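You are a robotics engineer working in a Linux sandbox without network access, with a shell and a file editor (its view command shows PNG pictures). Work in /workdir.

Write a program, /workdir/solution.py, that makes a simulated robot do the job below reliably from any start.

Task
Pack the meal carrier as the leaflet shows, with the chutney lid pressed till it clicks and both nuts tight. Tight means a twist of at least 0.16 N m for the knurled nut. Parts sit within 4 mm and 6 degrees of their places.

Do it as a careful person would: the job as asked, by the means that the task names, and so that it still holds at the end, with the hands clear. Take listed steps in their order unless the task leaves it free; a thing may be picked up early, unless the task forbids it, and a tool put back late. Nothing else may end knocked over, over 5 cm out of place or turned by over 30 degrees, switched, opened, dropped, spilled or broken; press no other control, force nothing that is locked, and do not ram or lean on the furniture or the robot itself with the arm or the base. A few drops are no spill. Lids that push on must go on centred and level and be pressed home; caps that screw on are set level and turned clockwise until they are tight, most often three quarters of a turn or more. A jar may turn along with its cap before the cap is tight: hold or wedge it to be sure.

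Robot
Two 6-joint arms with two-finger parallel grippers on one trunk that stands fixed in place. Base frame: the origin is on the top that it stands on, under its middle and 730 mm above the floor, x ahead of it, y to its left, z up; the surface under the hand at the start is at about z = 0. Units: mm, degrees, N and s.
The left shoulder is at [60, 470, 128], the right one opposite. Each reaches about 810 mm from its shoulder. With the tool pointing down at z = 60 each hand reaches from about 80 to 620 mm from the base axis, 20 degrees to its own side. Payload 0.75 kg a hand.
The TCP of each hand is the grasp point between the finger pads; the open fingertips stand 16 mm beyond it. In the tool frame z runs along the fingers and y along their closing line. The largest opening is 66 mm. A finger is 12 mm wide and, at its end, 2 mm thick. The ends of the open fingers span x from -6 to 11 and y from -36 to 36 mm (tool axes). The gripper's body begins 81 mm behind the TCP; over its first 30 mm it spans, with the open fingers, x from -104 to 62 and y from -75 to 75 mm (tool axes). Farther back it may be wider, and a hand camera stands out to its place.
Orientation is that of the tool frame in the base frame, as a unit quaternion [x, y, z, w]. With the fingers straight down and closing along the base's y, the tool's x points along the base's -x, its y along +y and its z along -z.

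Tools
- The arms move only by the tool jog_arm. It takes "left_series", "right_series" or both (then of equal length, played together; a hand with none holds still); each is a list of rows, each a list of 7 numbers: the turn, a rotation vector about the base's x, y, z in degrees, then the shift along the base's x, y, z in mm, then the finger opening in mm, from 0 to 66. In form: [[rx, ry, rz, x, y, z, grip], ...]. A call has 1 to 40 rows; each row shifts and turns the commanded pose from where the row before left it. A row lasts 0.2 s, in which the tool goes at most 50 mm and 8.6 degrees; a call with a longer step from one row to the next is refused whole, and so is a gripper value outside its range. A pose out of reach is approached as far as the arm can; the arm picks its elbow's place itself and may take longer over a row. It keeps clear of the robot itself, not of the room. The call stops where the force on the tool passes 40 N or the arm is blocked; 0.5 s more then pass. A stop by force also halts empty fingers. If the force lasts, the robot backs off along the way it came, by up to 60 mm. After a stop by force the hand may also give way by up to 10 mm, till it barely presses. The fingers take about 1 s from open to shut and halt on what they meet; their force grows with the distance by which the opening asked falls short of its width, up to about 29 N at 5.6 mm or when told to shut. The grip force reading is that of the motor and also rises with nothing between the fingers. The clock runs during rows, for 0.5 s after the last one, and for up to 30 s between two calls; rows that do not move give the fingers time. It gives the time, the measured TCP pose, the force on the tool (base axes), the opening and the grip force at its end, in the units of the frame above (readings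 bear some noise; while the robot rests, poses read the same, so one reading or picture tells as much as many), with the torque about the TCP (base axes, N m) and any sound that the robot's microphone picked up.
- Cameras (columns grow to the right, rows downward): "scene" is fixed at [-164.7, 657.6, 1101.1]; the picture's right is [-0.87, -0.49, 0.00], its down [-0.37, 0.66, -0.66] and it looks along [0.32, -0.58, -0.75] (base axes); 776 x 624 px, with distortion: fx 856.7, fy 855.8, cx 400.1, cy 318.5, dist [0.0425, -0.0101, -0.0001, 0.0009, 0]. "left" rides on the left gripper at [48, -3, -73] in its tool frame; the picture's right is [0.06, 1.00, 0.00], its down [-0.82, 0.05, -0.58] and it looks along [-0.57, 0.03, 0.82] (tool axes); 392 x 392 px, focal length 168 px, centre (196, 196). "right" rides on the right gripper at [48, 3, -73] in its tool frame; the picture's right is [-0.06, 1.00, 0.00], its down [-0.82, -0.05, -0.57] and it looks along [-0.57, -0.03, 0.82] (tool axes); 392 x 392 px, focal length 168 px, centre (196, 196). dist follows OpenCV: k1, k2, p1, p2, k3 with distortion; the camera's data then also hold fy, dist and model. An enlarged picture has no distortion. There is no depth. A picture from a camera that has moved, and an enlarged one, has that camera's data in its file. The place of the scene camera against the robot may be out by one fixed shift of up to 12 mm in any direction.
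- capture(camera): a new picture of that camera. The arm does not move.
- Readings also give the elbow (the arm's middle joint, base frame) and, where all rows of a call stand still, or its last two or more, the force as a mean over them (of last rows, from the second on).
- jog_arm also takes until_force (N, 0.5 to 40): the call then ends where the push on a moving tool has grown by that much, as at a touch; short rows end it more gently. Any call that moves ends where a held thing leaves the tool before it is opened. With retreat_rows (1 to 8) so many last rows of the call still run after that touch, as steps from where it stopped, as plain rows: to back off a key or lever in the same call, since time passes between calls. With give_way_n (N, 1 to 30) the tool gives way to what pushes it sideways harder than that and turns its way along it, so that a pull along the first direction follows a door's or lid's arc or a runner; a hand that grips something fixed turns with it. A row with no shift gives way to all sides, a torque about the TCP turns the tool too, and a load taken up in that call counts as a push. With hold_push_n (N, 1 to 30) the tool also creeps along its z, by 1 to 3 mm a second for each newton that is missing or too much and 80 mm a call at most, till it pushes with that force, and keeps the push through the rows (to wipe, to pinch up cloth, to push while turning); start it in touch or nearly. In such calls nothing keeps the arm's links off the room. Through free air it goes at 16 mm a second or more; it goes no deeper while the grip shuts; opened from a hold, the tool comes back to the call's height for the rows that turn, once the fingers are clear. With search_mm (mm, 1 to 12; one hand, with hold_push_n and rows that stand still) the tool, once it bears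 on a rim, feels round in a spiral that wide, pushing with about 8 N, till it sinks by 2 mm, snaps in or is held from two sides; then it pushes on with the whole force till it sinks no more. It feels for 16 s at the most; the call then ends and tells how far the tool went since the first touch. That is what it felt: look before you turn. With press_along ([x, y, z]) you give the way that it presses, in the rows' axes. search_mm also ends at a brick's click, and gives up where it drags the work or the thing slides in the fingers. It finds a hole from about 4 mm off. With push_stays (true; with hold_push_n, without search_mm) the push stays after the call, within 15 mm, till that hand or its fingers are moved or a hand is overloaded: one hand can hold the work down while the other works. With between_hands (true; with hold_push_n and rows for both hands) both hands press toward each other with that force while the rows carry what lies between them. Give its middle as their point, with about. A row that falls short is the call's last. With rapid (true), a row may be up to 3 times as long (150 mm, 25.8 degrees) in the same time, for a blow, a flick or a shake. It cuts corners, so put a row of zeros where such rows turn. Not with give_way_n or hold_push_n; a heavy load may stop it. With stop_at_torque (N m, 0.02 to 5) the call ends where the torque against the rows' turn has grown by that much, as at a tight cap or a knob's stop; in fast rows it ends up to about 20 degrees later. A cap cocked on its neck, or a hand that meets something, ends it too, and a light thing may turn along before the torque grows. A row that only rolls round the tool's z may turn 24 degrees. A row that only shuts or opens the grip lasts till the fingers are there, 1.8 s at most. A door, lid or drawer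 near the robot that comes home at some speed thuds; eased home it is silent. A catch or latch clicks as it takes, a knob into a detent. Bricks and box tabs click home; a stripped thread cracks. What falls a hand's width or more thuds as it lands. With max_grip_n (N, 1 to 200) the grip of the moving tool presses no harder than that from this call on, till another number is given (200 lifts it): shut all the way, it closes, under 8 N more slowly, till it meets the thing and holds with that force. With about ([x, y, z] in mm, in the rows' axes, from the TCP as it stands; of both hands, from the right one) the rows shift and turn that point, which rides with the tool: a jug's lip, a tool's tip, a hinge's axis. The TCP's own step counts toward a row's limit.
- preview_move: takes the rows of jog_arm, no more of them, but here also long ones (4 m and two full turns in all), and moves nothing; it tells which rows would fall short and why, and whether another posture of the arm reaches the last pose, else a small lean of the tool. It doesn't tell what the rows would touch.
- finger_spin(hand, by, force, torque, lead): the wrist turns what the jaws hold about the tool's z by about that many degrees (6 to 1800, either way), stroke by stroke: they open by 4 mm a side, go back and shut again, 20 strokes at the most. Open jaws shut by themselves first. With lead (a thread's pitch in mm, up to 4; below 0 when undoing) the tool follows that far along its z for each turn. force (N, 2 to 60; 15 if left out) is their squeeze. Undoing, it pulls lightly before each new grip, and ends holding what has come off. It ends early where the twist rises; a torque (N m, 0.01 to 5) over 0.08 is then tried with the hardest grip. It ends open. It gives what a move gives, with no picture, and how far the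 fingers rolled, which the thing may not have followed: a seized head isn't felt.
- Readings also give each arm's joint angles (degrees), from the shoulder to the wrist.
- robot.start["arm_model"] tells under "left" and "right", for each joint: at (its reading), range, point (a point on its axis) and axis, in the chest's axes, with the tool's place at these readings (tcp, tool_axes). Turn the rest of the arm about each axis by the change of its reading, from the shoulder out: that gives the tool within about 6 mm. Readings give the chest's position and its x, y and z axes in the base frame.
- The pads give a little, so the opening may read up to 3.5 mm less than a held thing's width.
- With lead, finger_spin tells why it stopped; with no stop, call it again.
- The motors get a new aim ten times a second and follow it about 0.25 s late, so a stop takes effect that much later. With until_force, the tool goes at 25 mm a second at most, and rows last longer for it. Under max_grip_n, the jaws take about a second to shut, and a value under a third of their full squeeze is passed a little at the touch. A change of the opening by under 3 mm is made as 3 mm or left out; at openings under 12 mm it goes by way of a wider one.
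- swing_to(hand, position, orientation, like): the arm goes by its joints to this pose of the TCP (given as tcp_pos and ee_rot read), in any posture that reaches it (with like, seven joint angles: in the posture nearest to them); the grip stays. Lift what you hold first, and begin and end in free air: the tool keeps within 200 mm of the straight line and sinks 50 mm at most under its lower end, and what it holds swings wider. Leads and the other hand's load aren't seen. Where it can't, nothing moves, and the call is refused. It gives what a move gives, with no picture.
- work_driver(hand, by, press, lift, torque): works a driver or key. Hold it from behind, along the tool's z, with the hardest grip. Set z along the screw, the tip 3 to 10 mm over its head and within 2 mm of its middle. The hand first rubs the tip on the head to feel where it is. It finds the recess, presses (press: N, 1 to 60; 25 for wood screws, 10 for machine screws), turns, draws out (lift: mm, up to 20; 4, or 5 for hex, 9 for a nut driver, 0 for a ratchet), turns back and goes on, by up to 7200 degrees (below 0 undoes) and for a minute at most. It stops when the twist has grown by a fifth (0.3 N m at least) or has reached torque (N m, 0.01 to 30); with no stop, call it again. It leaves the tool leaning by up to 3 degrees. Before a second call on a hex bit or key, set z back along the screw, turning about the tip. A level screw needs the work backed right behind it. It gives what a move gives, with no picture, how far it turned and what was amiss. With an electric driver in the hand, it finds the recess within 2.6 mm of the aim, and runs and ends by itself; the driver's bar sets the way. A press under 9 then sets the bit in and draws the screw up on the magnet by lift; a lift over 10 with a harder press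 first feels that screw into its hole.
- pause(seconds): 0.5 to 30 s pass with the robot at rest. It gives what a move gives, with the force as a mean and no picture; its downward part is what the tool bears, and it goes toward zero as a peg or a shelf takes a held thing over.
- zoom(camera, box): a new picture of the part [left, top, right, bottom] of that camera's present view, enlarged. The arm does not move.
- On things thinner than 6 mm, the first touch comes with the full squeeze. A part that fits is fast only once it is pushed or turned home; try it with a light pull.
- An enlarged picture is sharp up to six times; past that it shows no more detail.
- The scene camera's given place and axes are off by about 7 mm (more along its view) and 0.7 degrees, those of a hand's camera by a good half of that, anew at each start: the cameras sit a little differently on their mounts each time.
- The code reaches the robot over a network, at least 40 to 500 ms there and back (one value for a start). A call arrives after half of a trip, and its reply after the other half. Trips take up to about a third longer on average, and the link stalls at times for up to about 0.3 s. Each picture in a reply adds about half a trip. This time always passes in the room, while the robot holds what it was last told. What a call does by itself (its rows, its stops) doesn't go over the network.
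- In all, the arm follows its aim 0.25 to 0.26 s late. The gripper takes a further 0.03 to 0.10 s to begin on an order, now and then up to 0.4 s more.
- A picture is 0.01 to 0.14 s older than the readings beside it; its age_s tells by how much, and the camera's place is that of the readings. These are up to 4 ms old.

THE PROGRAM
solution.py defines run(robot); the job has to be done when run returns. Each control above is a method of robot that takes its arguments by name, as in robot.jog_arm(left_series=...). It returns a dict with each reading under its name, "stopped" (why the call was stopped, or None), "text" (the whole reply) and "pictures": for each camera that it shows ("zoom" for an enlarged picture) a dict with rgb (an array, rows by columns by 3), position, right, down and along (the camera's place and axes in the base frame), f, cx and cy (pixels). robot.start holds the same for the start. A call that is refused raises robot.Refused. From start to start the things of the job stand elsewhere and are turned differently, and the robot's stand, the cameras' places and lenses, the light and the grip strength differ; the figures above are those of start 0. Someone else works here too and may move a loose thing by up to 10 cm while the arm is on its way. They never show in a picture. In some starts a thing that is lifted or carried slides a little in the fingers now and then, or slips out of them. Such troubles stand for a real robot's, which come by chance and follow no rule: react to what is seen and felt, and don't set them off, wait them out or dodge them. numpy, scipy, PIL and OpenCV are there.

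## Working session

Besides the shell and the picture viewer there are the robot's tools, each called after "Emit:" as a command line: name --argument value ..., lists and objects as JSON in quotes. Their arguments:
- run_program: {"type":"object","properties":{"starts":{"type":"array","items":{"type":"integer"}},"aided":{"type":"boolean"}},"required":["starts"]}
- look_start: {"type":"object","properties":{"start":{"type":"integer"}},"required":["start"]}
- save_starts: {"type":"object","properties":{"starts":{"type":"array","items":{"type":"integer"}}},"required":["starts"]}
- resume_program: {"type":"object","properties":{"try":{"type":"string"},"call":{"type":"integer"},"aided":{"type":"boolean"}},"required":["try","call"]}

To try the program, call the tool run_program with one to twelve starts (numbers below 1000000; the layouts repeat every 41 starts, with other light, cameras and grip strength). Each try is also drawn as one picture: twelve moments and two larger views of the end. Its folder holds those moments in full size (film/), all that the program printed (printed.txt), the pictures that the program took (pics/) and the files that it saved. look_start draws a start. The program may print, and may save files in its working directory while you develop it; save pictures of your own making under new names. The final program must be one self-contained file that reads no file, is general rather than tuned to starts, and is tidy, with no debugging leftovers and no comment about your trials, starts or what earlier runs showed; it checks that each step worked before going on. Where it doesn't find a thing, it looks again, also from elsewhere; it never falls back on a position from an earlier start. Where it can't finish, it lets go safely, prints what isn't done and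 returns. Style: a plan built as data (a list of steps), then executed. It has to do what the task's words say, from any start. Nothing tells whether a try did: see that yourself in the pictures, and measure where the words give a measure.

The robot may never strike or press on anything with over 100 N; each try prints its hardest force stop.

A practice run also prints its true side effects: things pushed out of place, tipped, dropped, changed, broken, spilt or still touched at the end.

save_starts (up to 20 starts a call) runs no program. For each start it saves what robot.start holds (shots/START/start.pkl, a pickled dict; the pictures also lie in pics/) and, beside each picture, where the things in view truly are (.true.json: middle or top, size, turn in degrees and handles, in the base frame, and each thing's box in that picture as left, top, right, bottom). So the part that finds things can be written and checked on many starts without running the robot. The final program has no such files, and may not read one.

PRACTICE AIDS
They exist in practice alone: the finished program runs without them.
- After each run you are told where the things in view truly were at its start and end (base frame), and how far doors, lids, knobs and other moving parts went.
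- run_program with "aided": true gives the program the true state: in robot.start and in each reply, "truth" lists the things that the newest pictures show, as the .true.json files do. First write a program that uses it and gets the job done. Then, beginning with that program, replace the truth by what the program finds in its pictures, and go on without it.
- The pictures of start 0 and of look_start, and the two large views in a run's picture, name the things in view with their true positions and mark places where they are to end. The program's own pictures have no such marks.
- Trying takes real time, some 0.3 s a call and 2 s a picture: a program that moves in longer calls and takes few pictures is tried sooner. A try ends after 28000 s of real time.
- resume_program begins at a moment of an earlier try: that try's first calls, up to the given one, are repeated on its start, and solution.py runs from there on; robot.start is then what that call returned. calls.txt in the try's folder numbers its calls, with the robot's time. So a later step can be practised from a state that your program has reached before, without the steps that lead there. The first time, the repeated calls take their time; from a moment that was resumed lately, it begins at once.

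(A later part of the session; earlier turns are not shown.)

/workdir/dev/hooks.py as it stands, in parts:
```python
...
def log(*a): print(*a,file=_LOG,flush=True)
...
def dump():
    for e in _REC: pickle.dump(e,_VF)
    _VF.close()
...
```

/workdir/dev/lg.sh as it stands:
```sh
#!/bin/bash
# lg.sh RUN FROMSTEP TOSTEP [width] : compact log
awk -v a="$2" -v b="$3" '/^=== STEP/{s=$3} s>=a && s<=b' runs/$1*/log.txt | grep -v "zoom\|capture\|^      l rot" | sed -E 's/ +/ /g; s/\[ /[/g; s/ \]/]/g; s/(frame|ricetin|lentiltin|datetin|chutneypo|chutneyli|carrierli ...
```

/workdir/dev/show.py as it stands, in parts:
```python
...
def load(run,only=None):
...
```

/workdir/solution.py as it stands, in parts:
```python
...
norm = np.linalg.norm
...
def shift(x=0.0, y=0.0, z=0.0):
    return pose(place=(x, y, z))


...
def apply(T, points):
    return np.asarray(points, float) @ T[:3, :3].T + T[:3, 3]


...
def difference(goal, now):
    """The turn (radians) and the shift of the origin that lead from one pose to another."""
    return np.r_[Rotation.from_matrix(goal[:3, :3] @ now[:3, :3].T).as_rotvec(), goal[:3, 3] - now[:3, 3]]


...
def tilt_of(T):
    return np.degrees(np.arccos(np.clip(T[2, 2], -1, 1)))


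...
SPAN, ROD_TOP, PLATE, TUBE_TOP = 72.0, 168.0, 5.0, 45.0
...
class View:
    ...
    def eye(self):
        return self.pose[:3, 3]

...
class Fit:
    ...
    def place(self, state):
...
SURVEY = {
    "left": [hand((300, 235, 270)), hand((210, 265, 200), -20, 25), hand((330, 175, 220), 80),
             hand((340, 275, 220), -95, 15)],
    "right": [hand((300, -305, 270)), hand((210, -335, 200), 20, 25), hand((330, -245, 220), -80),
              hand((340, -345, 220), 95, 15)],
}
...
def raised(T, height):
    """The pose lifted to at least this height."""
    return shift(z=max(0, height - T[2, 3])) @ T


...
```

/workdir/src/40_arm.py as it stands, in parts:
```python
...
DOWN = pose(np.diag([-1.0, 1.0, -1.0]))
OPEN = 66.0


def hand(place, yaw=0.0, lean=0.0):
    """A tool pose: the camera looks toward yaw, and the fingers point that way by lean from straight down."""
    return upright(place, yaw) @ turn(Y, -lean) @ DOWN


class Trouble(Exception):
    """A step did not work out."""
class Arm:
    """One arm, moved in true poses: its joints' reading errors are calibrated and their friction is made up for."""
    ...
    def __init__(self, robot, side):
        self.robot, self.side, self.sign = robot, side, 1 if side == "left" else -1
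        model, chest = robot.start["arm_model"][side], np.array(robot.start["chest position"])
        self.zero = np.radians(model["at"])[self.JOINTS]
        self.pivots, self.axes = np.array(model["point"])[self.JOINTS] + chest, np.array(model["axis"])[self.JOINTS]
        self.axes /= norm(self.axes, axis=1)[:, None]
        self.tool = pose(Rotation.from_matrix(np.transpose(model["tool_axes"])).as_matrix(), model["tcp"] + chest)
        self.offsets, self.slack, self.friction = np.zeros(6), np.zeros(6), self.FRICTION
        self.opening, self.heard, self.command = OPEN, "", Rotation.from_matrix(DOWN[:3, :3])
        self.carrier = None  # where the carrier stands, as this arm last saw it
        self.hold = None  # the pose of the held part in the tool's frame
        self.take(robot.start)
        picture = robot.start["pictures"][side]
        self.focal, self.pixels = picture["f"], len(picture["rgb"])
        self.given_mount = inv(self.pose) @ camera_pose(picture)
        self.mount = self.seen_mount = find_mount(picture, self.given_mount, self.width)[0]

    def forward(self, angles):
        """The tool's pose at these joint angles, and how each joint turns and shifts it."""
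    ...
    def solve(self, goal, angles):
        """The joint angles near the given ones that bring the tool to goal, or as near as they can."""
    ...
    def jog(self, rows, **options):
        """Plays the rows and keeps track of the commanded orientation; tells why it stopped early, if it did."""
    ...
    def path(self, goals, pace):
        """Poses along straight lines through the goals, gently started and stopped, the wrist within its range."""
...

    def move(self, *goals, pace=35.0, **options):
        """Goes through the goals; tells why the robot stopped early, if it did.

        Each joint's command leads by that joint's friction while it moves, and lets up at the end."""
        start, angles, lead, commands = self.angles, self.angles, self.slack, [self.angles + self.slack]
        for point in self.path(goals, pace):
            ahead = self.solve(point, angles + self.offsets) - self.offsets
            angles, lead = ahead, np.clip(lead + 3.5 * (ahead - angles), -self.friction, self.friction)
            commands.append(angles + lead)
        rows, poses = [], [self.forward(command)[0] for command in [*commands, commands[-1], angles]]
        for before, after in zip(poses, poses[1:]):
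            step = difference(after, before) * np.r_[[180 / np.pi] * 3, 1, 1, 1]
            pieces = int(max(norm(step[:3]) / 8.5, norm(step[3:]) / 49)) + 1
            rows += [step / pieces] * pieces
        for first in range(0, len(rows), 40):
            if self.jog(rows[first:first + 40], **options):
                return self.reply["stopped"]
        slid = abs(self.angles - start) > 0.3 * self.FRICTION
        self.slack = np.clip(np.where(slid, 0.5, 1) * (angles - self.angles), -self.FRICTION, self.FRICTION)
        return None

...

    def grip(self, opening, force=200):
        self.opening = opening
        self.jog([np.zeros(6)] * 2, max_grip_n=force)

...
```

```bash
cd /workdir && awk '/^=== STEP/{s=$3} s==12' runs/015_start14/log.txt | grep -v "zoom\|capture\|locate\|^tq\|truth" | sed -E "s/ +/ /g; s/STOP.*measured one'\]/STOP/; s/\{.*\}//; s/\|.*//; s/jog r //; s/t=[0-9]* //; s/\[ /[/g" | awk '/^watch/{f=1} f' | sed -E 's/^ l rot \[([^]]*)\] mm \[([^]]*)\] r rot.*/   L \1 | \2/' | cut -c1-100 | sed -n '18,125p'
```

```text
watch second nut [72.7 0.6 164.9] tilt [-0.7 -0.1] yaw 179.9 
   L -0. -0. -0. | -0. 0. -0.
 #603 5 [156.0, -43.2, 182.9] F [0.7, -1.2, 0.8] w 27.1 18.8 
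watch second nut [72.8 1.2 158.9] tilt [-1.1 1.1] yaw 179.9 
   L -0. -0.1 -0.1 | -0.3 0.1 0. 
 #606 4  [156.3, -42.8, 182.8] F [-0.4, -1.3, -3.2] w 27.4 12.6 [0.05, 0.02, 0.02]
 #607 7  [154.9, -40.6, 177.5] F [0.9, 5.2, 0.5] w 36.3 0.0 [-0.15, -0.04, 0.02]
watch second nut [72.5 1.8 158.5] tilt [-1. -0.6] yaw 179.9 
   L -0. 0. -0. | -0.1 -0. 0. 
 #610 4 [158.0, -46.5, 187.2] F [0.6, 0.6, 0.4] w 36.3 0.1 
 #611 4 [154.2, -44.7, 183.2] F [-0.2, 0.2, -1.3] w 36.3 0.0 
 #612 3 [155.2, -44.9, 183.0] F [-0.1, 1.4, -0.5] w 36.3 0.0 
 #613 3 [155.4, -44.4, 181.5] F [0.4, -0.6, -1.3] w 36.3 0.0 
group 0 left 6.536356162488346 6
 #614 7  [155.4, -46.1, 181.9] F [-0.2, -4.7, -3.3] w 27.4 11.5 [0.11, -0.03, 0.04]
 #615 7  [154.6, -42.9, 179.6] F [0.2, 5.3, 1.1] w 36.3 0.0 [-0.08, 0.02, 0.02]
 #616 7  [158.3, -48.3, 180.5] F [-0.5, -5.8, -3.6] w 26.7 10.6 [0.08, -0.06, 0.06]
 #617 7  [155.0, -43.4, 179.3] F [1.1, 4.8, 1.8] w 36.6 0.1 [-0.08, -0.02, 0.0]
 #618 7  [156.2, -47.2, 180.2] F [-1.0, -5.2, -4.5] w 26.7 10.5 [0.1, -0.09, 0.06]
 #619 7  [154.5, -43.2, 179.1] F [0.8, 5.9, 0.5] w 36.6 0.1 [-0.11, 0.0, 0.02]
 #620 7  [157.5, -47.7, 180.0] F [-0.8, -5.6, -3.9] w 26.7 11.9 [0.02, -0.1, 0.01]
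 #621 7  [154.8, -42.6, 179.6] F [0.8, 6.7, 2.0] w 36.6 0.1 [-0.11, -0.03, 0.03]
 #622 7  [157.0, -47.8, 180.3] F [-1.0, -6.2, -3.4] w 26.7 12.0 [0.11, 0.01, 0.01]
 #623 7  [154.4, -42.6, 179.8] F [0.8, 5.5, 0.7] w 36.6 0.1 [-0.13, 0.03, -0.01]
 #624 7  [156.9, -47.3, 180.1] F [0.7, -4.9, -5.2] w 26.7 11.7 [0.09, -0.08, 0.03]
 #625 7  [154.4, -42.9, 179.6] F [1.7, 5.8, 0.6] w 36.6 0.0 [-0.08, 0.04, 0.0]
watch second nut [72.3 2. 156.6] tilt [-1.1 -0.7] yaw 179.8 
   L -0. -0.1 0.8 | -1.5 -1.4 -0.1
 #628 4 [156.6, -50.2, 185.7] F [0.2, 0.8, 0.0] w 36.6 0.0 
 #629 5 [153.0, -45.7, 179.4] F [0.5, 2.9, 0.3] w 36.6 0.0 
 #630 3 [154.1, -46.7, 180.5] F [0.3, 3.1, -0.6] w 36.6 0.0 
group 1 left 4.617096795775154 6
 #631 7  [154.6, -48.9, 180.3] F [0.3, -5.2, -1.6] w 26.7 10.5 [0.1, -0.04, 0.04]
 #632 7  [153.1, -45.0, 177.7] F [1.8, 6.4, 1.1] w 36.6 0.1 [-0.1, -0.01, 0.01]
 #633 7  [156.3, -50.4, 178.3] F [0.0, -5.9, -4.3] w 26.7 11.1 [0.05, -0.05, 0.01]
 #634 7  [153.3, -45.1, 177.6] F [1.0, 5.8, 2.6] w 35.6 0.1 [-0.11, -0.01, 0.0]
 #635 7  [155.2, -50.2, 178.2] F [-1.4, -6.1, -3.6] w 26.7 11.3 [0.08, -0.04, 0.04]
 #636 7  [153.6, -45.2, 177.3] F [1.5, 6.4, -0.3] w 36.6 0.0 [-0.07, 0.0, -0.04]
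 #637 7  [156.4, -49.7, 178.5] F [-1.0, -5.1, -3.6] w 26.7 11.6 [0.08, 0.0, 0.02]
 #638 7  [153.5, -45.2, 177.6] F [1.1, 5.6, 0.9] w 36.6 0.0 [-0.1, -0.02, -0.01]
 #639 7  [155.1, -49.9, 178.0] F [0.1, -4.8, -3.8] w 26.7 11.2 [0.1, -0.02, 0.04]
 #640 7  [153.5, -45.6, 177.7] F [0.5, 5.7, 0.8] w 36.6 0.0 [-0.09, -0.03, 0.0]
 #641 7  [155.6, -50.6, 178.3] F [-1.0, -6.5, -3.4] w 26.7 10.7 [0.08, -0.02, 0.06]
 #642 7  [153.7, -44.7, 177.1] F [0.9, 6.9, 1.2] w 35.6 0.0 [-0.12, -0.03, 0.02]
watch second nut [72.3 1.9 154.6] tilt [-1.1 -0.8] yaw 179.8 
   L -0. -0. 1. | -1.4 -1.6 0. 
 #645 4 [153.1, -53.1, 184.9] F [-0.8, -4.3, -2.7] w 35.6 0.1 
 #646 5 [153.8, -48.5, 176.7] F [0.4, 2.4, -0.6] w 35.6 0.1 
 #647 3 [151.7, -50.3, 180.5] F [-0.3, 2.9, 1.4] w 35.6 0.0 
 #648 3 [154.4, -49.4, 177.8] F [1.0, 1.8, -0.1] w 35.6 0.0 
 #649 3 [151.7, -49.0, 177.4] F [1.9, 4.0, 1.0] w 35.6 0.1 
 #650 3 [152.9, -49.1, 177.0] F [0.6, 2.6, 0.9] w 35.6 0.3 
group 2 left 2.5814453992394135 3
 #651 7  [152.6, -51.5, 177.1] F [-0.1, -2.4, -1.3] w 26.7 11.0 [0.12, -0.02, 0.05]
 #652 7  [152.4, -48.1, 174.6] F [1.5, 6.7, 1.0] w 36.6 0.1 [-0.11, -0.05, -0.02]
 #653 7  [154.8, -53.7, 175.6] F [-0.9, -7.7, -1.8] w 26.7 11.5 [0.08, -0.06, 0.03]
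 #654 7  [152.3, -48.3, 174.1] F [1.1, 6.6, 0.6] w 35.6 0.0 [-0.13, -0.02, -0.03]
 #655 7  [153.4, -53.1, 175.4] F [-0.5, -5.4, -2.6] w 26.7 10.2 [0.03, 0.01, 0.03]
 #656 7  [152.4, -48.4, 174.3] F [1.9, 6.1, 0.7] w 35.6 0.1 [-0.06, -0.06, 0.03]
watch second nut [72.3 1.9 153.6] tilt [-0.8 -1.2] yaw 179.8 
   L 0. -0. 1.5 | -1.6 -1.6 -0.1
 #659 4 [153.3, -54.3, 179.8] F [0.5, -1.0, -1.1] w 35.6 0.0 
 #660 4 [151.9, -53.7, 178.9] F [0.2, 1.6, -0.1] w 35.6 0.0 
 #661 3 [151.5, -53.3, 178.3] F [0.9, 2.1, 0.2] w 35.6 0.1 
 #662 3 [151.6, -53.6, 176.5] F [-0.5, -1.3, -1.7] w 35.6 0.0 
 #663 3 [151.6, -52.2, 178.0] F [0.6, 1.9, -0.5] w 35.6 0.0 
group 3 left 1.6410308966455034 0
 #664 22  [151.3, -54.3, 178.2] F [0.1, -1.2, -0.7] w 26.7 11.5 [0.0, 0.06, 0.03]
 #665 7  [151.4, -51.6, 174.6] F [1.3, 6.9, 0.4] w 36.6 0.0 [-0.1, 0.01, 0.01]
 #666 21  [153.1, -56.1, 175.9] F [-0.6, -4.2, -2.0] w 26.7 10.5 [0.02, 0.02, 0.04]
 #667 7  [150.9, -51.3, 174.9] F [0.9, 5.5, 1.2] w 35.6 0.1 [-0.1, 0.0, 0.0]
 #668 21  [153.0, -55.2, 174.8] F [-0.4, 0.2, 0.2] w 26.7 11.1 STOP [0.14, -0.05, -0.11]
 #669 4  [151.7, -55.7, 175.6] F [-1.1, -3.4, -1.1] w 35.6 0.1 [0.04, -0.02, -0.01]
watch second nut [72. 1.8 152.5] tilt [-0.1 -0.7] yaw 179.8 
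   L -0. 0. 1.6 | -1.9 -1.7 0. 
 #672 4 [151.3, -55.8, 174.3] F [0.7, 1.0, 0.2] w 35.6 0.2 
 #673 3 [150.7, -57.2, 174.2] F [-0.6, -1.5, -0.6] w 35.6 0.1 
 #674 3 [150.2, -56.4, 174.9] F [-0.5, -0.8, -0.6] w 35.6 0.1 
 #675 3 [150.1, -55.5, 174.8] F [0.0, 1.6, 1.1] w 35.6 0.0 
free [-0.13, 0.03, 0.01]
 #676 2  [150.6, -55.4, 174.8] F [0.4, 0.6, 1.3] w 27.1 24.0 [-0.09, 0.02, -0.04]
 #677 3 [150.6, -55.4, 174.8] F [0.1, 0.9, 1.2] w 27.1 24.2 
 #678 3 [150.6, -55.4, 174.8] F [1.0, 1.1, 1.0] w 27.1 24.1 
 #679 3 [150.6, -55.4, 174.8] F [0.1, -0.6, 2.4] w 27.1 23.7 
 #680 3 [150.6, -55.4, 174.8] F [0.4, 0.5, 1.9] w 27.1 23.8 
 #681 3 [150.6, -55.4, 174.8] F [0.6, 0.6, 1.6] w 27.1 23.3 
 #682 3 [150.6, -55.4, 174.8] F [0.9, 0.7, 0.2] w 27.1 24.3 
 #683 3 [150.6, -55.4, 174.8] F [1.3, -0.2, 1.6] w 27.1 24.3 
 #684 3 [150.6, -55.3, 174.8] F [0.4, 1.6, 2.3] w 27.1 24.5 
watch second nut [72.3 1.6 152.3] tilt [-0.3 -0.8] yaw 179.8 
   L -0. -0. -0. | -0. 0.1 0. 
 #687 3 [150.6, -55.3, 174.8] F [1.1, 0.1, 0.5] w 27.1 24.3 
 #688 3 [150.6, -55.2, 174.8] F [0.7, 1.0, 0.6] w 27.1 24.0 
 #689 3 [150.9, -55.0, 174.8] F [0.3, -0.2, 1.0] w 27.1 24.3 
 #690 3 [151.1, -54.8, 174.8] F [1.4, 2.8, 2.5] w 27.1 24.2 
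 #691 3 [151.4, -54.6, 174.8] F [1.5, 3.6, 3.5] w 27.1 24.0 
 #692 3 [151.4, -54.6, 174.8] F [1.4, 2.4, 3.2] w 26.4 24.2 
 #693 3 [151.4, -54.8, 174.7] F [1.5, 2.0, 2.3] w 26.4 24.0 
 #694 3 [151.1, -54.9, 174.7] F [0.7, 1.5, 3.3] w 26.4 24.2 
watch second nut [72.6 1.3 152.7] tilt [-0.5 -0.4] yaw 179.8 
   L 0. 0. -0.1 | -0. 0.1 0.1
 #697 3 [151.0, -55.0, 174.7] F [0.6, 1.6, 3.0] w 26.1 24.3 
 #698 3 [151.0, -55.3, 174.8] F [0.4, 1.0, 3.3] w 26.4 23.6 
 #699 3 [150.8, -55.3, 174.8] F [0.1, 1.9, 3.6] w 26.4 23.8 
 #700 3 [149.7, -54.8, 174.8] F [0.2, 1.0, 3.5] w 26.4 23.6 
 #701 3 [148.6, -54.6, 174.8] F [0.2, 1.6, 2.7] w 26.7 24.2 
 #702 3 [147.8, -54.6, 174.9] F [-0.1, 2.1, 3.6] w 27.1 23.9 
 #703 3 [146.7, -54.1, 174.6] F [-0.7, 2.6, 3.3] w 26.4 24.0 
```

```bash
cd /workdir && grep -l preview runs/*/calls.txt; for s in 0 3 6 14; do for st in 11 12; do echo "start $s step $st"; awk -v st=$st '/^=== STEP/{s=$3} s==st' runs/015_start$s/log.txt | grep -A5 "^group 1" | tail -3 | sed -E "s/ +/ /g; s/\{.*\}//; s/jog r //; s/t=[0-9]* //; s/\[ /[/g"| cut -c1-100; done; done; grep -c STOP runs/015_start*/log.txt; grep -h "hold_push" runs/015_start*/log.txt | cut -c1-250; grep -h heard runs/015_start*/log.txt | cut -c1-200
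```

```text
runs/003_start0/calls.txt
start 0 step 11
 #447 7  [297.6, -42.8, 172.6] F [-1.3, -2.0, -0.1] w 26.9 10.3 [0.06, -0.04, 0.01]
 #448 7  [297.8, -42.4, 172.8] F [1.3, 2.4, 0.5] w 36.0 0.0 [-0.13, 0.07, -0.01]
 #449 7  [297.6, -42.8, 172.8] F [1.1, 2.1, -0.2] w 26.6 10.3 [-0.04, 0.05, 0.04]
start 0 step 12
 #556 7  [152.2, -41.7, 174.6] F [-1.2, -4.0, 0.8] w 26.8 10.6 [0.08, 0.02, 0.04]
 #557 7  [154.3, -41.5, 174.6] F [-0.1, -2.4, -1.2] w 35.8 0.0 [0.11, -0.09, -0.01]
 #558 7  [151.5, -41.1, 174.8] F [-2.1, -3.4, -0.3] w 26.7 10.8 [0.17, 0.11, 0.05]
start 3 step 11
 #519 7  [314.3, -43.9, 173.7] F [1.7, 0.7, 5.0] w 26.8 9.9 [-0.15, 0.01, 0.05]
 #520 7  [313.8, -41.9, 173.7] F [1.4, 1.6, 0.4] w 35.8 0.0 [-0.01, 0.02, -0.02]
 #521 7  [313.7, -43.2, 173.7] F [-2.1, -5.9, 0.1] w 26.8 9.7 [0.09, -0.08, 0.03]
start 3 step 12
 #644 7  [169.2, -39.3, 172.8] F [-0.1, -1.4, 5.0] w 26.8 9.6 [-0.24, 0.22, 0.0]
 #645 7  [169.8, -39.6, 172.1] F [-1.3, -3.7, -2.3] w 35.8 0.1 [0.08, -0.05, 0.0]
 #646 7  [169.7, -39.7, 171.2] F [-0.9, -4.7, 0.0] w 26.8 9.5 [0.05, 0.16, 0.01]
start 6 step 11
 #455 7  [283.8, -36.5, 177.7] F [0.3, 1.6, 3.2] w 26.6 10.0 [-0.16, 0.16, 0.05]
 #456 7  [284.1, -37.2, 176.9] F [-2.2, -3.5, -2.0] w 35.6 0.0 [0.07, -0.06, 0.03]
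 #457 7  [283.6, -35.9, 178.2] F [1.0, 2.2, 3.7] w 26.6 9.8 [-0.15, 0.13, 0.02]
start 6 step 12
 #598 7  [135.7, -43.8, 176.0] F [-1.4, -5.8, -0.6] w 26.9 10.4 [0.1, 0.05, 0.02]
 #599 7  [136.7, -41.0, 176.0] F [0.0, 0.9, -0.5] w 35.9 0.0 [0.13, -0.01, -0.02]
 #600 7  [135.8, -43.7, 175.5] F [-1.1, -5.5, 0.2] w 26.9 8.8 [0.02, 0.14, 0.03]
start 14 step 11
 #515 7  [300.2, -46.3, 178.6] F [-0.3, -2.1, 0.7] w 26.7 10.9 [-0.07, 0.12, 0.06]
 #516 7  [297.1, -43.4, 178.5] F [-1.8, -2.3, -2.2] w 36.6 0.1 [0.1, -0.07, 0.02]
 #517 7  [299.7, -45.4, 178.6] F [0.6, -0.4, 1.5] w 26.7 10.8 [-0.04, 0.1, 0.06]
start 14 step 12
 #633 7  [156.3, -50.4, 178.3] F [0.0, -5.9, -4.3] w 26.7 11.1 [0.05, -0.05, 0.01]
 #634 7  [153.3, -45.1, 177.6] F [1.0, 5.8, 2.6] w 35.6 0.1 [-0.11, -0.01, 0.0]
 #635 7  [155.2, -50.2, 178.2] F [-1.4, -6.1, -3.6] w 26.7 11.3 [0.08, -0.04, 0.04]
runs/015_start0/log.txt:2
runs/015_start14/log.txt:3
runs/015_start2/log.txt:1
runs/015_start3/log.txt:3
runs/015_start6/log.txt:3
 #294 t=469 jog r 10 {'hold_push_n': 15} [223.0, -40.0, 143.6] F [-0.9, 0.0, 17.5] w 0.0 22.7  ['heard: snap'] [-0.19, 0.02, -0.03]
 #335 t=582 jog r 10 {'hold_push_n': 15} [223.0, -41.2, 148.4] F [-0.1, -0.4, 17.4] w 0.0 18.8  ['heard: snap'] [-0.18, 0.03, 0.0]
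 #381 t=538 jog r 10 {'hold_push_n': 15} [234.9, -40.6, 143.6] F [0.0, -0.5, 16.5] w 0.0 26.0   [-0.13, 0.05, -0.06]
 #290 t=510 jog r 10 {'hold_push_n': 15} [208.4, -35.4, 146.6] F [-0.6, -2.7, 17.8] w 0.0 25.2   [-0.18, 0.04, 0.01]
 #294 t=469 jog r 10 {'hold_push_n': 15} [223.0, -40.0, 143.6] F [-0.9, 0.0, 17.5] w 0.0 22.7  ['heard: snap'] [-0.19, 0.02, -0.03]
 #335 t=582 jog r 10 {'hold_push_n': 15} [223.0, -41.2, 148.4] F [-0.1, -0.4, 17.4] w 0.0 18.8  ['heard: snap'] [-0.18, 0.03, 0.0]
 #379 t=534 jog r 3  [235.9, -43.4, 144.0] F [1.1, 2.3, 0.3] w 0.0 25.9  ['heard: snap'] 
 #276 t=483 jog l 7  [215.3, -31.2, 130.9] F [-0.3, 1.5, 1.4] w 34.5 16.2  ['heard: snap'] 
```

```bash
cd /workdir && for s in 0 3 6; do echo; echo start $s; awk '/^=== STEP/{s=$3;f=0} /^free/{f=1} s>=11 && s<=12 && f' runs/015_start$s/log.txt | grep "^free\|^tq\|^      l rot\|heard" | sed -E "s/\[ +/[/g; s/ +/ /g" | awk '/^tq/{if($2<26) printf "%d:%s ", $4+60, $7; next} /^free/{printf "\nfree %s ", $4; next} {printf "{yaw %s} ", $5}' | tr -d ']'; done; echo; grep -h "watch.*nut" runs/015_start{0,3,6,14}/log.txt | awk '{print}' | sed -E 's/\[ +/[/g; s/ +/ /g' | awk '$6+0<153.2{printf "%s ", $6}' | tr -d ']'; echo; dev/lg.sh 015_start2 5 5 200 | sed -E 's/\|.*//' | awk '/RECOVER/{n++} n==1' | tail -52
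```

```text
start 0

free -0.02 0:0.17 1:0.19 2:0.19 4:0.22 6:0.2 7:0.27 {yaw 0.} {yaw -0.} 
free -0.04 0:0.04 2:0.08 3:0.12 4:0.12 6:0.12 7:0.14 8:0.19 10:0.17 {yaw -0.} 11:0.2 13:0.23 14:0.26 16:0.2 19:0.25 24:0.28 28:0.21 32:0.13 {yaw -0.2} 36:0.15 40:0.32 43:0.33 47:0.29 50:0.42 55:0.38 59:0.3 64:0.22 {yaw -0.2} 68:0.16 73:0.1 {yaw -3.5} {yaw -2.9} {yaw -0.1} 
start 3

free 0.03 0:0.11 2:0.16 3:0.17 4:0.16 6:0.18 7:0.21 9:0.27 10:0.2 {yaw -0.} 11:0.27 12:0.26 14:0.3 15:0.28 17:0.28 18:0.28 20:0.29 21:0.32 {yaw -0.} 22:0.42 {yaw -0.1} {yaw 0.1} 
free -0.02 0:0.17 1:0.23 2:0.19 4:0.2 5:0.24 7:0.26 8:0.27 9:0.28 {yaw -0.1} 11:0.3 12:0.32 14:0.3 15:0.31 19:0.4 22:0.48 26:0.42 31:0.35 {yaw -1.1} 36:0.19 39:0.19 43:0.32 46:0.32 52:0.07 56:-0.05 60:0.06 63:0.1 {yaw -0.3} 67:0.14 71:0.01 {yaw 0.} {yaw 0.1} {yaw -1.1} 
start 6

free -0.02 0:0.06 1:0.11 3:0.12 5:0.13 6:0.15 7:0.19 8:0.21 10:0.18 {yaw -0.} 11:0.22 13:0.23 14:0.24 15:0.26 17:0.28 {yaw 0.} {yaw 0.} 
free -0.01 0:0.13 2:0.13 3:0.17 4:0.21 6:0.16 7:0.17 9:0.24 10:0.26 {yaw -0.} 11:0.24 13:0.25 14:0.29 16:0.27 19:0.31 24:0.34 27:0.29 32:0.2 {yaw -0.1} 37:0.04 40:0.21 43:0.37 46:0.48 51:0.45 55:0.34 60:0.18 64:0.22 {yaw -0.3} 67:0.32 71:0.31 {yaw 3.6} {yaw 0.1} {yaw 0.} 
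152.1 152. 151.9 152.3 152. 152.1 152.1 152. 152. 152.2 tilt tilt tilt tilt tilt tilt tilt tilt tilt tilt tilt tilt tilt tilt tilt tilt  tilt tilt tilt 152.3 152.6 152.3 152.3 152.3 152.6 152.5 152.4 152.5 151.6 152.3 152.3 tilt tilt tilt tilt  tilt 152.6 152.7 152.7 152.6 152.7 152.7 152.7 152.6 152.5 152.3 152.6  tilt tilt  tilt tilt tilt  tilt tilt tilt tilt tilt tilt tilt  tilt tilt tilt  tilt   tilt tilt tilt tilt tilt 152.3 152.6 152.7 152.3 152.5 152.3 152.7 152.6 152.4 152.4 152.4 tilt tilt  tilt tilt tilt tilt tilt 
 #153 t=276 l 6 [451.1, 248.7, 143.5] F [0.1, -0.1, 0] w 65.7 0.0 
locate date tin True l:da.83/588 rot [0. 0. 0.] mm [0.5 0.8 1.3] at [404.3 248.5 5.3] tilt [0. 0.] yaw -91.5
 #155 t=279 l 7 [450.4, 250.4, 76.2] F [3.2, -1.6, 0.3] w 22.3 0.0 
locate date tin True l:da.58/258 rot [0. 0. -11.8] mm [-64.4 -23. -1.4] at [339.9 225.5 3.9] tilt [0. 0.] yaw -103.3
 #157 t=281 l 4 [450.2, 249.2, 87.6] F [-0.6, 0.5, -0.6] w 22.3 0.1 
 #158 t=284 l 8 [454.9, 245.5, 221.9] F [4.7, -1.7, 2.1] w 65.7 0.1 
detect date tin 0.7 [339.7 225.7 4.] tilt [0. 0.] yaw -92.1
 #160 t=288 l 14 [284.8, 229.9, 146] F [0.1, 1.1, -2.1] w 65.7 0.1 
locate date tin True l:da.84/641 rot [0. 0. 0.6] mm [1.1 1.9 1.4] at [340.8 227.6 5.4] tilt [0. 0.] yaw 88.5
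 #162 t=291 l 7 [288.7, 231.6, 82.2] F [1.5, -1.3, -1.8] w 22.0 0.1 
locate date tin True l:da.81/524 rot [0. 0. 0.2] mm [0.5 0.1 -0.1] at [341.3 227.7 5.3] tilt [0. 0.] yaw 88.7
 #164 t=293 l 8 [287.1, 231.8, 47.2] F [1.7, -1.6, -0.8] w 22.0 0.1 
 #165 t=295 l 3 [287.5, 232.5, 46.5] F [0.8, -0.6, -1.4] w 22.0 0.0 
 #166 t=296 l 3 [288.6, 232.5, 46.7] F [1.6, -2.4, -1.6] w 22.0 0.0 
locate date tin True l:da.73/390 rot [0. 0. -0.4] mm [0.1 0. -0.5] at [341.4 227.7 4.9] tilt [0. 0.] yaw 88.2
 #168 t=298 l 2 {'max_grip_n': 200} [288.4, 233.1, 46.7] F [0.9, -1.1, -0.7] w 3.1 26.4 [-0.11, -0.01, -0.02]
 #169 t=301 l 8 [289.4, 230.8, 83.9] F [0.8, 0.2, -2] w 3.1 25.6 
 #170 t=308 l 31 [230, 6.4, 215.2] F [0.9, -3.3, 0.7] w 3.2 26.4 
watch date tin [-4. 5.2 173.8] tilt [-2.3 1.1] yaw -177.9 
 truth [-4. 6.4 170.] tilt 3 yaw 3.0
 #173 t=311 l 5 [228.4, 13.2, 183.8] F [0.9, 0.2, -2.5] w 3.1 25.9 
 #174 t=313 l 3 [227.5, 14.4, 180.6] F [-0.4, 0.3, -2.6] w 3.1 26.1 
 #175 t=314 l 3 [227.8, 15.2, 183.7] F [-1, 1.6, -3.9] w 3.1 25.9 
watch date tin [-1.3 -2.3 143.2] tilt [-0.1 0.2] yaw 179.8 
 truth [-1. -1.6 143.] tilt 0 yaw 0.0
 #178 t=317 l 3 [222.8, 12, 186.6] F [-2.3, 5.4, -4.9] w 3.1 25.9 
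 #179 t=318 l 4 [229.1, 14.3, 186.2] F [-1, 4, -3.7] w 3.1 26.0 
 #180 t=320 l 3 [227.5, 13.3, 186] F [-0.9, 2.2, -2.7] w 3.1 26.4 
watch date tin [-0.6 -0.6 145.8] tilt [-0.1 -0.3] yaw -179.7 
 truth [0. 0.4 146.] tilt 0 yaw 0.0
 #183 t=323 l 3 [228.1, 12.5, 181.9] F [-0.7, 1.3, -2.9] w 3.1 26.1 
 #184 t=324 l 3 [229.8, 12.8, 180.8] F [2.6, -7.2, 1.3] w 3.1 25.9 
 #185 t=326 l 3 [226.4, 12.3, 183.9] F [1.2, -6.7, 0.6] w 3.1 25.7 
 #186 t=327 l 3 [229.5, 13.6, 183.8] F [-0.2, -1.3, -2] w 3.1 26.0 
 #187 t=328 l 3 [229.2, 14, 184.3] F [-1.2, 4.2, -4.9] w 3.1 26.1 
watch date tin [-1.9 -1.8 144.7] tilt [-0.1 0.3] yaw -179.8 
 truth [-1. -0.6 144.] tilt 1 yaw 0.0
 #190 t=331 l 3 [227.9, 11.6, 185.3] F [-0.8, 1.9, -3] w 3.1 26.2 
 #191 t=333 l 3 [226.6, 13.1, 183.6] F [-1.4, 1.8, -2.5] w 3.1 26.0 
 #192 t=334 l 3 [228.5, 13.4, 183.7] F [0.3, 2.4, -3.6] w 3.1 25.5 
watch date tin [-2.2 -1.2 143.] tilt [0.1 0.2] yaw -179.8 
 truth [-2. -0.6 142.] tilt 1 yaw 0.0
 #195 t=337 l 3 [225.5, 11.8, 183.9] F [-1.1, 3.3, -3.7] w 3.1 26.1 
 #196 t=338 l 3 [228.6, 14, 184.4] F [-1.6, 2.8, -3.5] w 3.1 26.1 
watch date tin [-1.9 -1.3 143.7] tilt [-0.3 0.3] yaw -179.7 
 truth [-1. -0.6 143.] tilt 0 yaw 0.0
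 #199 t=341 l 3 [225.7, 12, 183.3] F [-1.5, 4.1, -3.5] w 3.1 26.1 
 #200 t=343 l 3 [228.8, 13.1, 182.2] F [-0.7, 2.4, -3.9] w 3.1 25.6 
 #201 t=344 l 3 [228.4, 13.5, 184.1] F [1.7, -2.8, -0.6] w 3.1 26.0 
watch date tin [-1.7 -0.7 143.7] tilt [-0.1 0.2] yaw -179.8 
 truth [-1. 0.4 143.] tilt 0 yaw 0.0
TROUBLE Trouble('the date tin could not be lined up')
```

```bash
cd /workdir && python - <<'E'
p=open('src/40_arm.py').read()
a=p.index("    def move(");b=p.index("    def grip(")
p=p[:a]+'''    def follow(self, waypoints, friction=FRICTION):
        """Plays a path of joint angles. Each joint's command leads by its friction while it moves, then lets up."""
        start, angles, lead, commands = self.angles, self.angles, self.slack, [self.angles + self.slack]
        for ahead in waypoints:
            angles, lead = ahead, np.clip(lead + 20 * (ahead - angles) * friction / self.FRICTION, -friction, friction) \\
                if friction is not self.FRICTION else np.clip(lead + 3.5 * (ahead - angles), -friction, friction)
            commands.append(angles + lead)
        rows, poses = [], [self.forward(command)[0] for command in [*commands, commands[-1], angles]]
        for before, after in zip(poses, poses[1:]):
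            step = difference(after, before) * np.r_[[180 / np.pi] * 3, 1, 1, 1]
            pieces = int(max(norm(step[:3]) / 8.5, norm(step[3:]) / 49)) + 1
            rows += [step / pieces] * pieces
        for first in range(0, len(rows), 40):
            if self.jog(rows[first:first + 40]):
                raise Trouble(f"the {self.side} arm was stopped ({self.reply['stopped']})")
        slid = abs(self.angles - start) > 0.3 * self.FRICTION
        self.slack = np.clip(np.where(slid, 0.5, 1) * (angles - self.angles), -self.FRICTION, self.FRICTION)

    def go(self, *goals, pace=35.0):
        """Takes the tool through the goals, at this many mm a row at the most."""
        waypoints = [self.angles]
        for point in self.path(goals, pace):
            waypoints.append(self.solve(point, waypoints[-1] + self.offsets) - self.offsets)
        self.follow(waypoints[1:])

    def miss(self, goal, spot):
        """How far the tool is turned from goal about the vertical (as mm at the rods), and a spot of it shifted."""
        return np.r_[SPAN * difference(goal, self.pose)[2], apply(goal, spot) - apply(self.pose, spot)]

    def trim(self, goal, spot, joints, friction):
        """A fine move of a few joints alone, which takes away as many terms of the miss; the tool may lean for it."""
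        now, rates = self.forward(self.angles + self.offsets)
        rates = np.r_[SPAN * rates[2:3], rates[3:] + np.cross(rates[:3].T, now[:3, :3] @ spot).T][:len(joints), joints]
        miss, step = self.miss(goal, spot)[:len(joints)], np.zeros(6)
        step[joints] = np.linalg.solve(rates.T @ rates + 50 * np.eye(len(joints)), rates.T @ miss)
        target, count = self.angles + step, int(norm(miss) / 2) + 1
        self.follow(np.linspace(self.angles, target, count + 1)[1:], friction)
        return np.sign(step) * (target - self.angles)

    def reach(self, goal, pace, within, spot=(0, 0, 0)):
        """Goes to goal, then trims till a spot of the tool rests that near (mm) to its place."""
        for attempt in range(3):
            miss = difference(goal, self.pose)
            if norm(miss[3:]) > 5 or norm(miss[:2]) > np.radians(1.5):
                self.go(goal, pace=pace)
        friction = self.FRICTION * 1.0
        for attempt in range(8):
            miss = self.miss(goal, spot)
            level = abs(miss[3]) < 2 or attempt > 3
            if level and norm(miss[:3]) < within:
                break
            short = self.trim(goal, spot, WRIST if level else [1, *WRIST], friction)
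            friction = np.clip(friction + 0.7 * short, 0.3 * self.FRICTION, 3 * self.FRICTION)

'''+p[b:]
p=p.replace("OPEN = 66.0\n","OPEN = 66.0\nWRIST = [3, 4, 5]\n")
p=p.replace("self.offsets, self.slack, self.friction = np.zeros(6), np.zeros(6), self.FRICTION","self.offsets, self.slack = np.zeros(6), np.zeros(6)")
open('src/40_arm.py','w').write(p)
E
cat > dev/exp2.py <<'E'

def _run(robot):
    rng=np.random.default_rng(0)
    A={s:Arm(robot,s) for s in('left','right')};data=[]
    oldf=Arm.follow
    def follow(self,w,friction=Arm.FRICTION):
        a=self.angles;s=self.slack;oldf(self,w,friction);data.append((self.side,a,s,w[-1],friction,self.angles,friction is not Arm.FRICTION))
    Arm.follow=follow
    A['left'].go(hand((300,235,270)))
    for side,spots in(('right',[(225,-40,215),(160,-40,190),(245,-240,70)]),('left',[(225,10,185),(245,240,90)])):
        arm=A[side]
        for p in spots:
            arm.go(raised(hand(p),250))
            for k in range(3):
                g=hand(np.array(p)+rng.normal(size=3)*2,rng.normal())
                arm.go(shift(z=12)@g,pace=15)
                for j in range(2):
                    n=robot.n;arm.reach(g,8,0.5);log('reach',side,p,robot.n-n,arm.miss(g,(0,0,0)),'tilt %.1f'%(180-tilt_of(arm.pose)))
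                    if j==0: g=shift(*rng.normal(size=2),0)@g
                g=shift(z=-9)@g
                arm.trim(g,np.zeros(3),[1,*WRIST],Arm.FRICTION*1.0);log('enter',side,p,1,arm.miss(g,(0,0,0)),'tilt %.1f'%(180-tilt_of(arm.pose)))
        arm.go(raised(arm.pose,250),SURVEY[side][0])
    pickle.dump(data,open('trim.pkl','wb'))
E
cat src/*.py dev/hooks.py dev/exp2.py > solution.py
```

```text
(no output)
```

Emit:
run_program --starts '[2,6,14]' --aided true

```text
start 2: the program ran to its end; ended at 213 s after 124 calls; force stops 0; side effects: none; picture: runs/016_start2/film.png
truly, at the start (base frame, mm): meal carrier frame middle [339.0, -50.0, 84.0], turned -98.0 degrees; rice meal tin middle [248.0, 254.0, 25.0], turned -91.0 degrees; lentil meal tin middle [246.0, -359.0, 25.0], turned -92.0 degrees; date meal tin middle [398.0, 253.0, 25.0], turned -91.0 degrees; chutney pot middle [317.0, 118.0, 17.0], turned -91.0 degrees; meal carrier lid middle [380.0, -365.0, 12.0], turned -92.0 degrees; carrying handle middle [475.0, -353.0, 28.0], turned -92.0 degrees; carrier spoon middle [422.0, 112.0, 67.0], turned -91.0 degrees; chutney lid middle [217.0, 119.0, 12.0], turned -91.0 degrees; knurled nut middle [255.0, -225.0, 12.0], turned -92.0 degrees; knurled nut middle [355.0, -228.0, 12.0], turned -92.0 degrees; meal tin tray middle [323.0, 218.0, 17.0], turned -91.0 degrees; carrier parts tray middle [342.0, -328.0, 6.0], turned -92.0 degrees; meal carrier leaflet middle [623.0, -23.0, 133.0], turned -89.0 degrees
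truly, at the end (base frame, mm): meal carrier frame middle [339.0, -50.0, 84.0], turned -98.0 degrees; rice meal tin middle [248.0, 254.0, 25.0], turned -91.0 degrees; lentil meal tin middle [246.0, -359.0, 25.0], turned -92.0 degrees; date meal tin middle [398.0, 253.0, 25.0], turned -91.0 degrees; chutney pot middle [317.0, 118.0, 17.0], turned -91.0 degrees; meal carrier lid middle [380.0, -365.0, 12.0], turned -92.0 degrees; carrying handle middle [475.0, -353.0, 28.0], turned -92.0 degrees; carrier spoon middle [422.0, 112.0, 67.0], turned -91.0 degrees; chutney lid middle [217.0, 119.0, 12.0], turned -91.0 degrees; knurled nut middle [255.0, -225.0, 12.0], turned -92.0 degrees; knurled nut middle [355.0, -228.0, 12.0], turned -92.0 degrees; meal tin tray middle [323.0, 218.0, 17.0], turned -91.0 degrees; carrier parts tray middle [342.0, -328.0, 6.0], turned -92.0 degrees; meal carrier leaflet middle [623.0, -23.0, 133.0], turned -89.0 degrees
calls 124 pics 0 cpu 1

start 6: the program ran to its end; ended at 228 s after 132 calls; force stops 0; side effects: none; picture: runs/016_start6/film.png
truly, at the start (base frame, mm): meal carrier frame middle [360.0, -66.0, 84.0], turned -91.0 degrees; rice meal tin middle [243.0, 245.0, 25.0], turned -84.0 degrees; lentil meal tin middle [244.0, -370.0, 25.0], turned -88.0 degrees; date meal tin middle [392.0, 261.0, 25.0], turned -84.0 degrees; chutney pot middle [327.0, 118.0, 17.0], turned -84.0 degrees; meal carrier lid middle [378.0, -366.0, 12.0], turned -88.0 degrees; carrying handle middle [471.0, -349.0, 28.0], turned -88.0 degrees; carrier spoon middle [432.0, 124.0, 67.0], turned -84.0 degrees; chutney lid middle [227.0, 107.0, 12.0], turned -84.0 degrees; knurled nut middle [244.0, -235.0, 12.0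], turned -88.0 degrees; knurled nut middle [344.0, -232.0, 12.0], turned -88.0 degrees; carrier parts tray middle [337.0, -332.0, 6.0], turned -88.0 degrees; meal tin tray middle [321.0, 218.0, 17.0], turned -84.0 degrees; meal carrier leaflet middle [631.0, -45.0, 133.0], turned -89.0 degrees
truly, at the end (base frame, mm): meal carrier frame middle [360.0, -66.0, 84.0], turned -91.0 degrees; rice meal tin middle [243.0, 245.0, 25.0], turned -84.0 degrees; lentil meal tin middle [244.0, -370.0, 25.0], turned -88.0 degrees; date meal tin middle [392.0, 261.0, 25.0], turned -84.0 degrees; chutney pot middle [327.0, 118.0, 17.0], turned -84.0 degrees; meal carrier lid middle [378.0, -366.0, 12.0], turned -88.0 degrees; carrying handle middle [471.0, -349.0, 28.0], turned -88.0 degrees; carrier spoon middle [432.0, 124.0, 67.0], turned -84.0 degrees; chutney lid middle [227.0, 107.0, 12.0], turned -84.0 degrees; knurled nut middle [244.0, -235.0, 12.0], turned -88.0 degrees; knurled nut middle [344.0, -232.0, 12.0], turned -88.0 degrees; meal tin tray middle [321.0, 218.0, 17.0], turned -84.0 degrees; carrier parts tray middle [337.0, -332.0, 6.0], turned -88.0 degrees; meal carrier leaflet middle [631.0, -45.0, 133.0], turned -89.0 degrees
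calls 132 pics 0 cpu 1

start 14: the program ran to its end; ended at 248 s after 140 calls; force stops 0; side effects: none; picture: runs/016_start14/film.png
truly, at the start (base frame, mm): meal carrier frame middle [350.0, -2.0, 84.0], turned -84.0 degrees; rice meal tin middle [257.0, 289.0, 25.0], turned -88.0 degrees; lentil meal tin middle [246.0, -304.0, 25.0], turned -92.0 degrees; date meal tin middle [407.0, 295.0, 25.0], turned -88.0 degrees; chutney pot middle [332.0, 157.0, 17.0], turned -88.0 degrees; meal carrier lid middle [380.0, -309.0, 12.0], turned -92.0 degrees; carrying handle middle [474.0, -298.0, 28.0], turned -92.0 degrees; carrier spoon middle [437.0, 156.0, 67.0], turned -88.0 degrees; chutney lid middle [232.0, 153.0, 12.0], turned -88.0 degrees; knurled nut middle [255.0, -169.0, 12.0], turned -92.0 degrees; knurled nut middle [355.0, -173.0, 12.0], turned -92.0 degrees; meal tin tray middle [333.0, 257.0, 17.0], turned -88.0 degrees; meal carrier leaflet middle [622.0, -17.0, 133.0], turned -89.0 degrees; carrier parts tray middle [341.0, -272.0, 6.0], turned -92.0 degrees
truly, at the end (base frame, mm): meal carrier frame middle [350.0, -2.0, 84.0], turned -84.0 degrees; rice meal tin middle [257.0, 289.0, 25.0], turned -88.0 degrees; lentil meal tin middle [246.0, -304.0, 25.0], turned -92.0 degrees; date meal tin middle [407.0, 295.0, 25.0], turned -88.0 degrees; chutney pot middle [332.0, 157.0, 17.0], turned -88.0 degrees; meal carrier lid middle [380.0, -309.0, 12.0], turned -92.0 degrees; carrying handle middle [474.0, -298.0, 28.0], turned -92.0 degrees; carrier spoon middle [437.0, 156.0, 67.0], turned -88.0 degrees; chutney lid middle [232.0, 153.0, 12.0], turned -88.0 degrees; knurled nut middle [255.0, -169.0, 12.0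], turned -92.0 degrees; knurled nut middle [355.0, -173.0, 12.0], turned -92.0 degrees; meal tin tray middle [333.0, 257.0, 17.0], turned -88.0 degrees; carrier parts tray middle [341.0, -272.0, 6.0], turned -92.0 degrees; meal carrier leaflet middle [622.0, -17.0, 133.0], turned -89.0 degrees
calls 140 pics 0 cpu 1
```

```bash
cd /workdir; cat > dev/trim_an.py <<'E'
import re,glob,sys,pickle,numpy as np
np.set_printoptions(precision=2,suppress=True,linewidth=200)
R={}
for f in sorted(glob.glob(f'runs/{sys.argv[1]}*/log.txt')):
    for l in open(f):
        m=re.match(r'(reach|enter) (\w+) (\(.*\)) (\d+) \[(.*)\] tilt (.*)',l)
        if m: R.setdefault((m[1],m[2],m[3]),[]).append([int(m[4]),*map(float,m[5].split()),float(m[6])])
for k,v in sorted(R.items()):
    v=np.array(v);e=np.linalg.norm(v[:,1:4],axis=1);print(k,'calls %.1f max %d'%(v[:,0].mean(),v[:,0].max()),'err mean %.2f max %.2f'%(e.mean(),e.max()),'z %.1f..%.1f'%(v[:,4].min(),v[:,4].max()),'tilt max',v[:,5].max())
for f in sorted(glob.glob(f'runs/{sys.argv[1]}*/trim.pkl')):
    D=[d for d in pickle.load(open(f,'rb')) if d[-1]]
    for side in('left','right'):
        d=[x for x in D if x[0]==side];st=np.degrees([x[3]-x[1] for x in d]);mv=np.degrees([x[5]-x[1] for x in d]);fr=np.degrees([x[4] for x in d])
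        out=''
        for j in range(6):
            on=abs(st[:,j])>(0.04 if j>2 else 1e-6)
            if on.any():
                moved=on&(abs(mv[:,j])>0.03);need=(fr[:,j]+np.sign(st[:,j])*(st[:,j]-mv[:,j]))[moved]
                out+=' | j%d moved %d/%d lag %.2f±%.2f'%(j,moved.sum(),on.sum(),need.mean(),need.std())
            else: out+=' | j%d rest %.2f'%(j,abs(mv[:,j]).max())
        print(f[9:16],side[0],out)
E
python dev/trim_an.py 016
```

```text
('enter', 'left', '(225, 10, 185)') calls 1.0 max 1 err mean 1.17 max 1.81 z -0.4..2.8 tilt max 2.1
('enter', 'left', '(245, 240, 90)') calls 1.0 max 1 err mean 0.65 max 1.40 z -1.3..1.8 tilt max 2.4
('enter', 'right', '(160, -40, 190)') calls 1.0 max 1 err mean 0.91 max 2.01 z -0.9..3.9 tilt max 2.5
('enter', 'right', '(225, -40, 215)') calls 1.0 max 1 err mean 0.88 max 1.31 z -0.8..2.8 tilt max 2.1
('enter', 'right', '(245, -240, 70)') calls 1.0 max 1 err mean 0.85 max 1.48 z -2.1..2.7 tilt max 1.8
('reach', 'left', '(225, 10, 185)') calls 3.3 max 8 err mean 0.36 max 0.81 z -1.5..1.6 tilt max 0.8
('reach', 'left', '(245, 240, 90)') calls 3.1 max 8 err mean 0.36 max 0.51 z -1.6..1.6 tilt max 0.8
('reach', 'right', '(160, -40, 190)') calls 3.3 max 9 err mean 0.38 max 0.77 z -1.9..1.6 tilt max 1.2
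('reach', 'right', '(225, -40, 215)') calls 2.2 max 8 err mean 0.42 max 0.95 z -1.2..1.6 tilt max 0.8
('reach', 'right', '(245, -240, 70)') calls 3.8 max 8 err mean 0.34 max 0.46 z -2.8..0.6 tilt max 1.1
start14 l  | j0 rest 0.12 | j1 moved 12/12 lag 0.72±0.19 | j2 rest 0.44 | j3 moved 29/31 lag 0.07±0.12 | j4 moved 30/31 lag 0.15±0.18 | j5 moved 20/25 lag 0.06±0.16
start14 r  | j0 rest 0.20 | j1 moved 17/17 lag 0.80±0.23 | j2 rest 0.47 | j3 moved 34/52 lag 0.08±0.16 | j4 moved 40/54 lag 0.16±0.14 | j5 moved 37/44 lag 0.12±0.17
start2/ l  | j0 rest 0.24 | j1 moved 11/11 lag 0.71±0.33 | j2 rest 0.39 | j3 moved 30/33 lag 0.13±0.14 | j4 moved 37/39 lag 0.19±0.20 | j5 moved 28/37 lag 0.16±0.22
start2/ r  | j0 rest 0.37 | j1 moved 15/15 lag 0.74±0.28 | j2 rest 0.38 | j3 moved 30/36 lag 0.08±0.14 | j4 moved 38/42 lag 0.13±0.19 | j5 moved 29/35 lag 0.04±0.14
start6/ l  | j0 rest 0.20 | j1 moved 10/10 lag 0.80±0.28 | j2 rest 0.61 | j3 moved 23/27 lag 0.07±0.12 | j4 moved 33/38 lag 0.16±0.20 | j5 moved 28/32 lag 0.08±0.23
start6/ r  | j0 rest 0.32 | j1 moved 16/16 lag 0.81±0.26 | j2 rest 0.48 | j3 moved 39/44 lag 0.09±0.16 | j4 moved 48/51 lag 0.21±0.15 | j5 moved 36/43 lag 0.10±0.21
```

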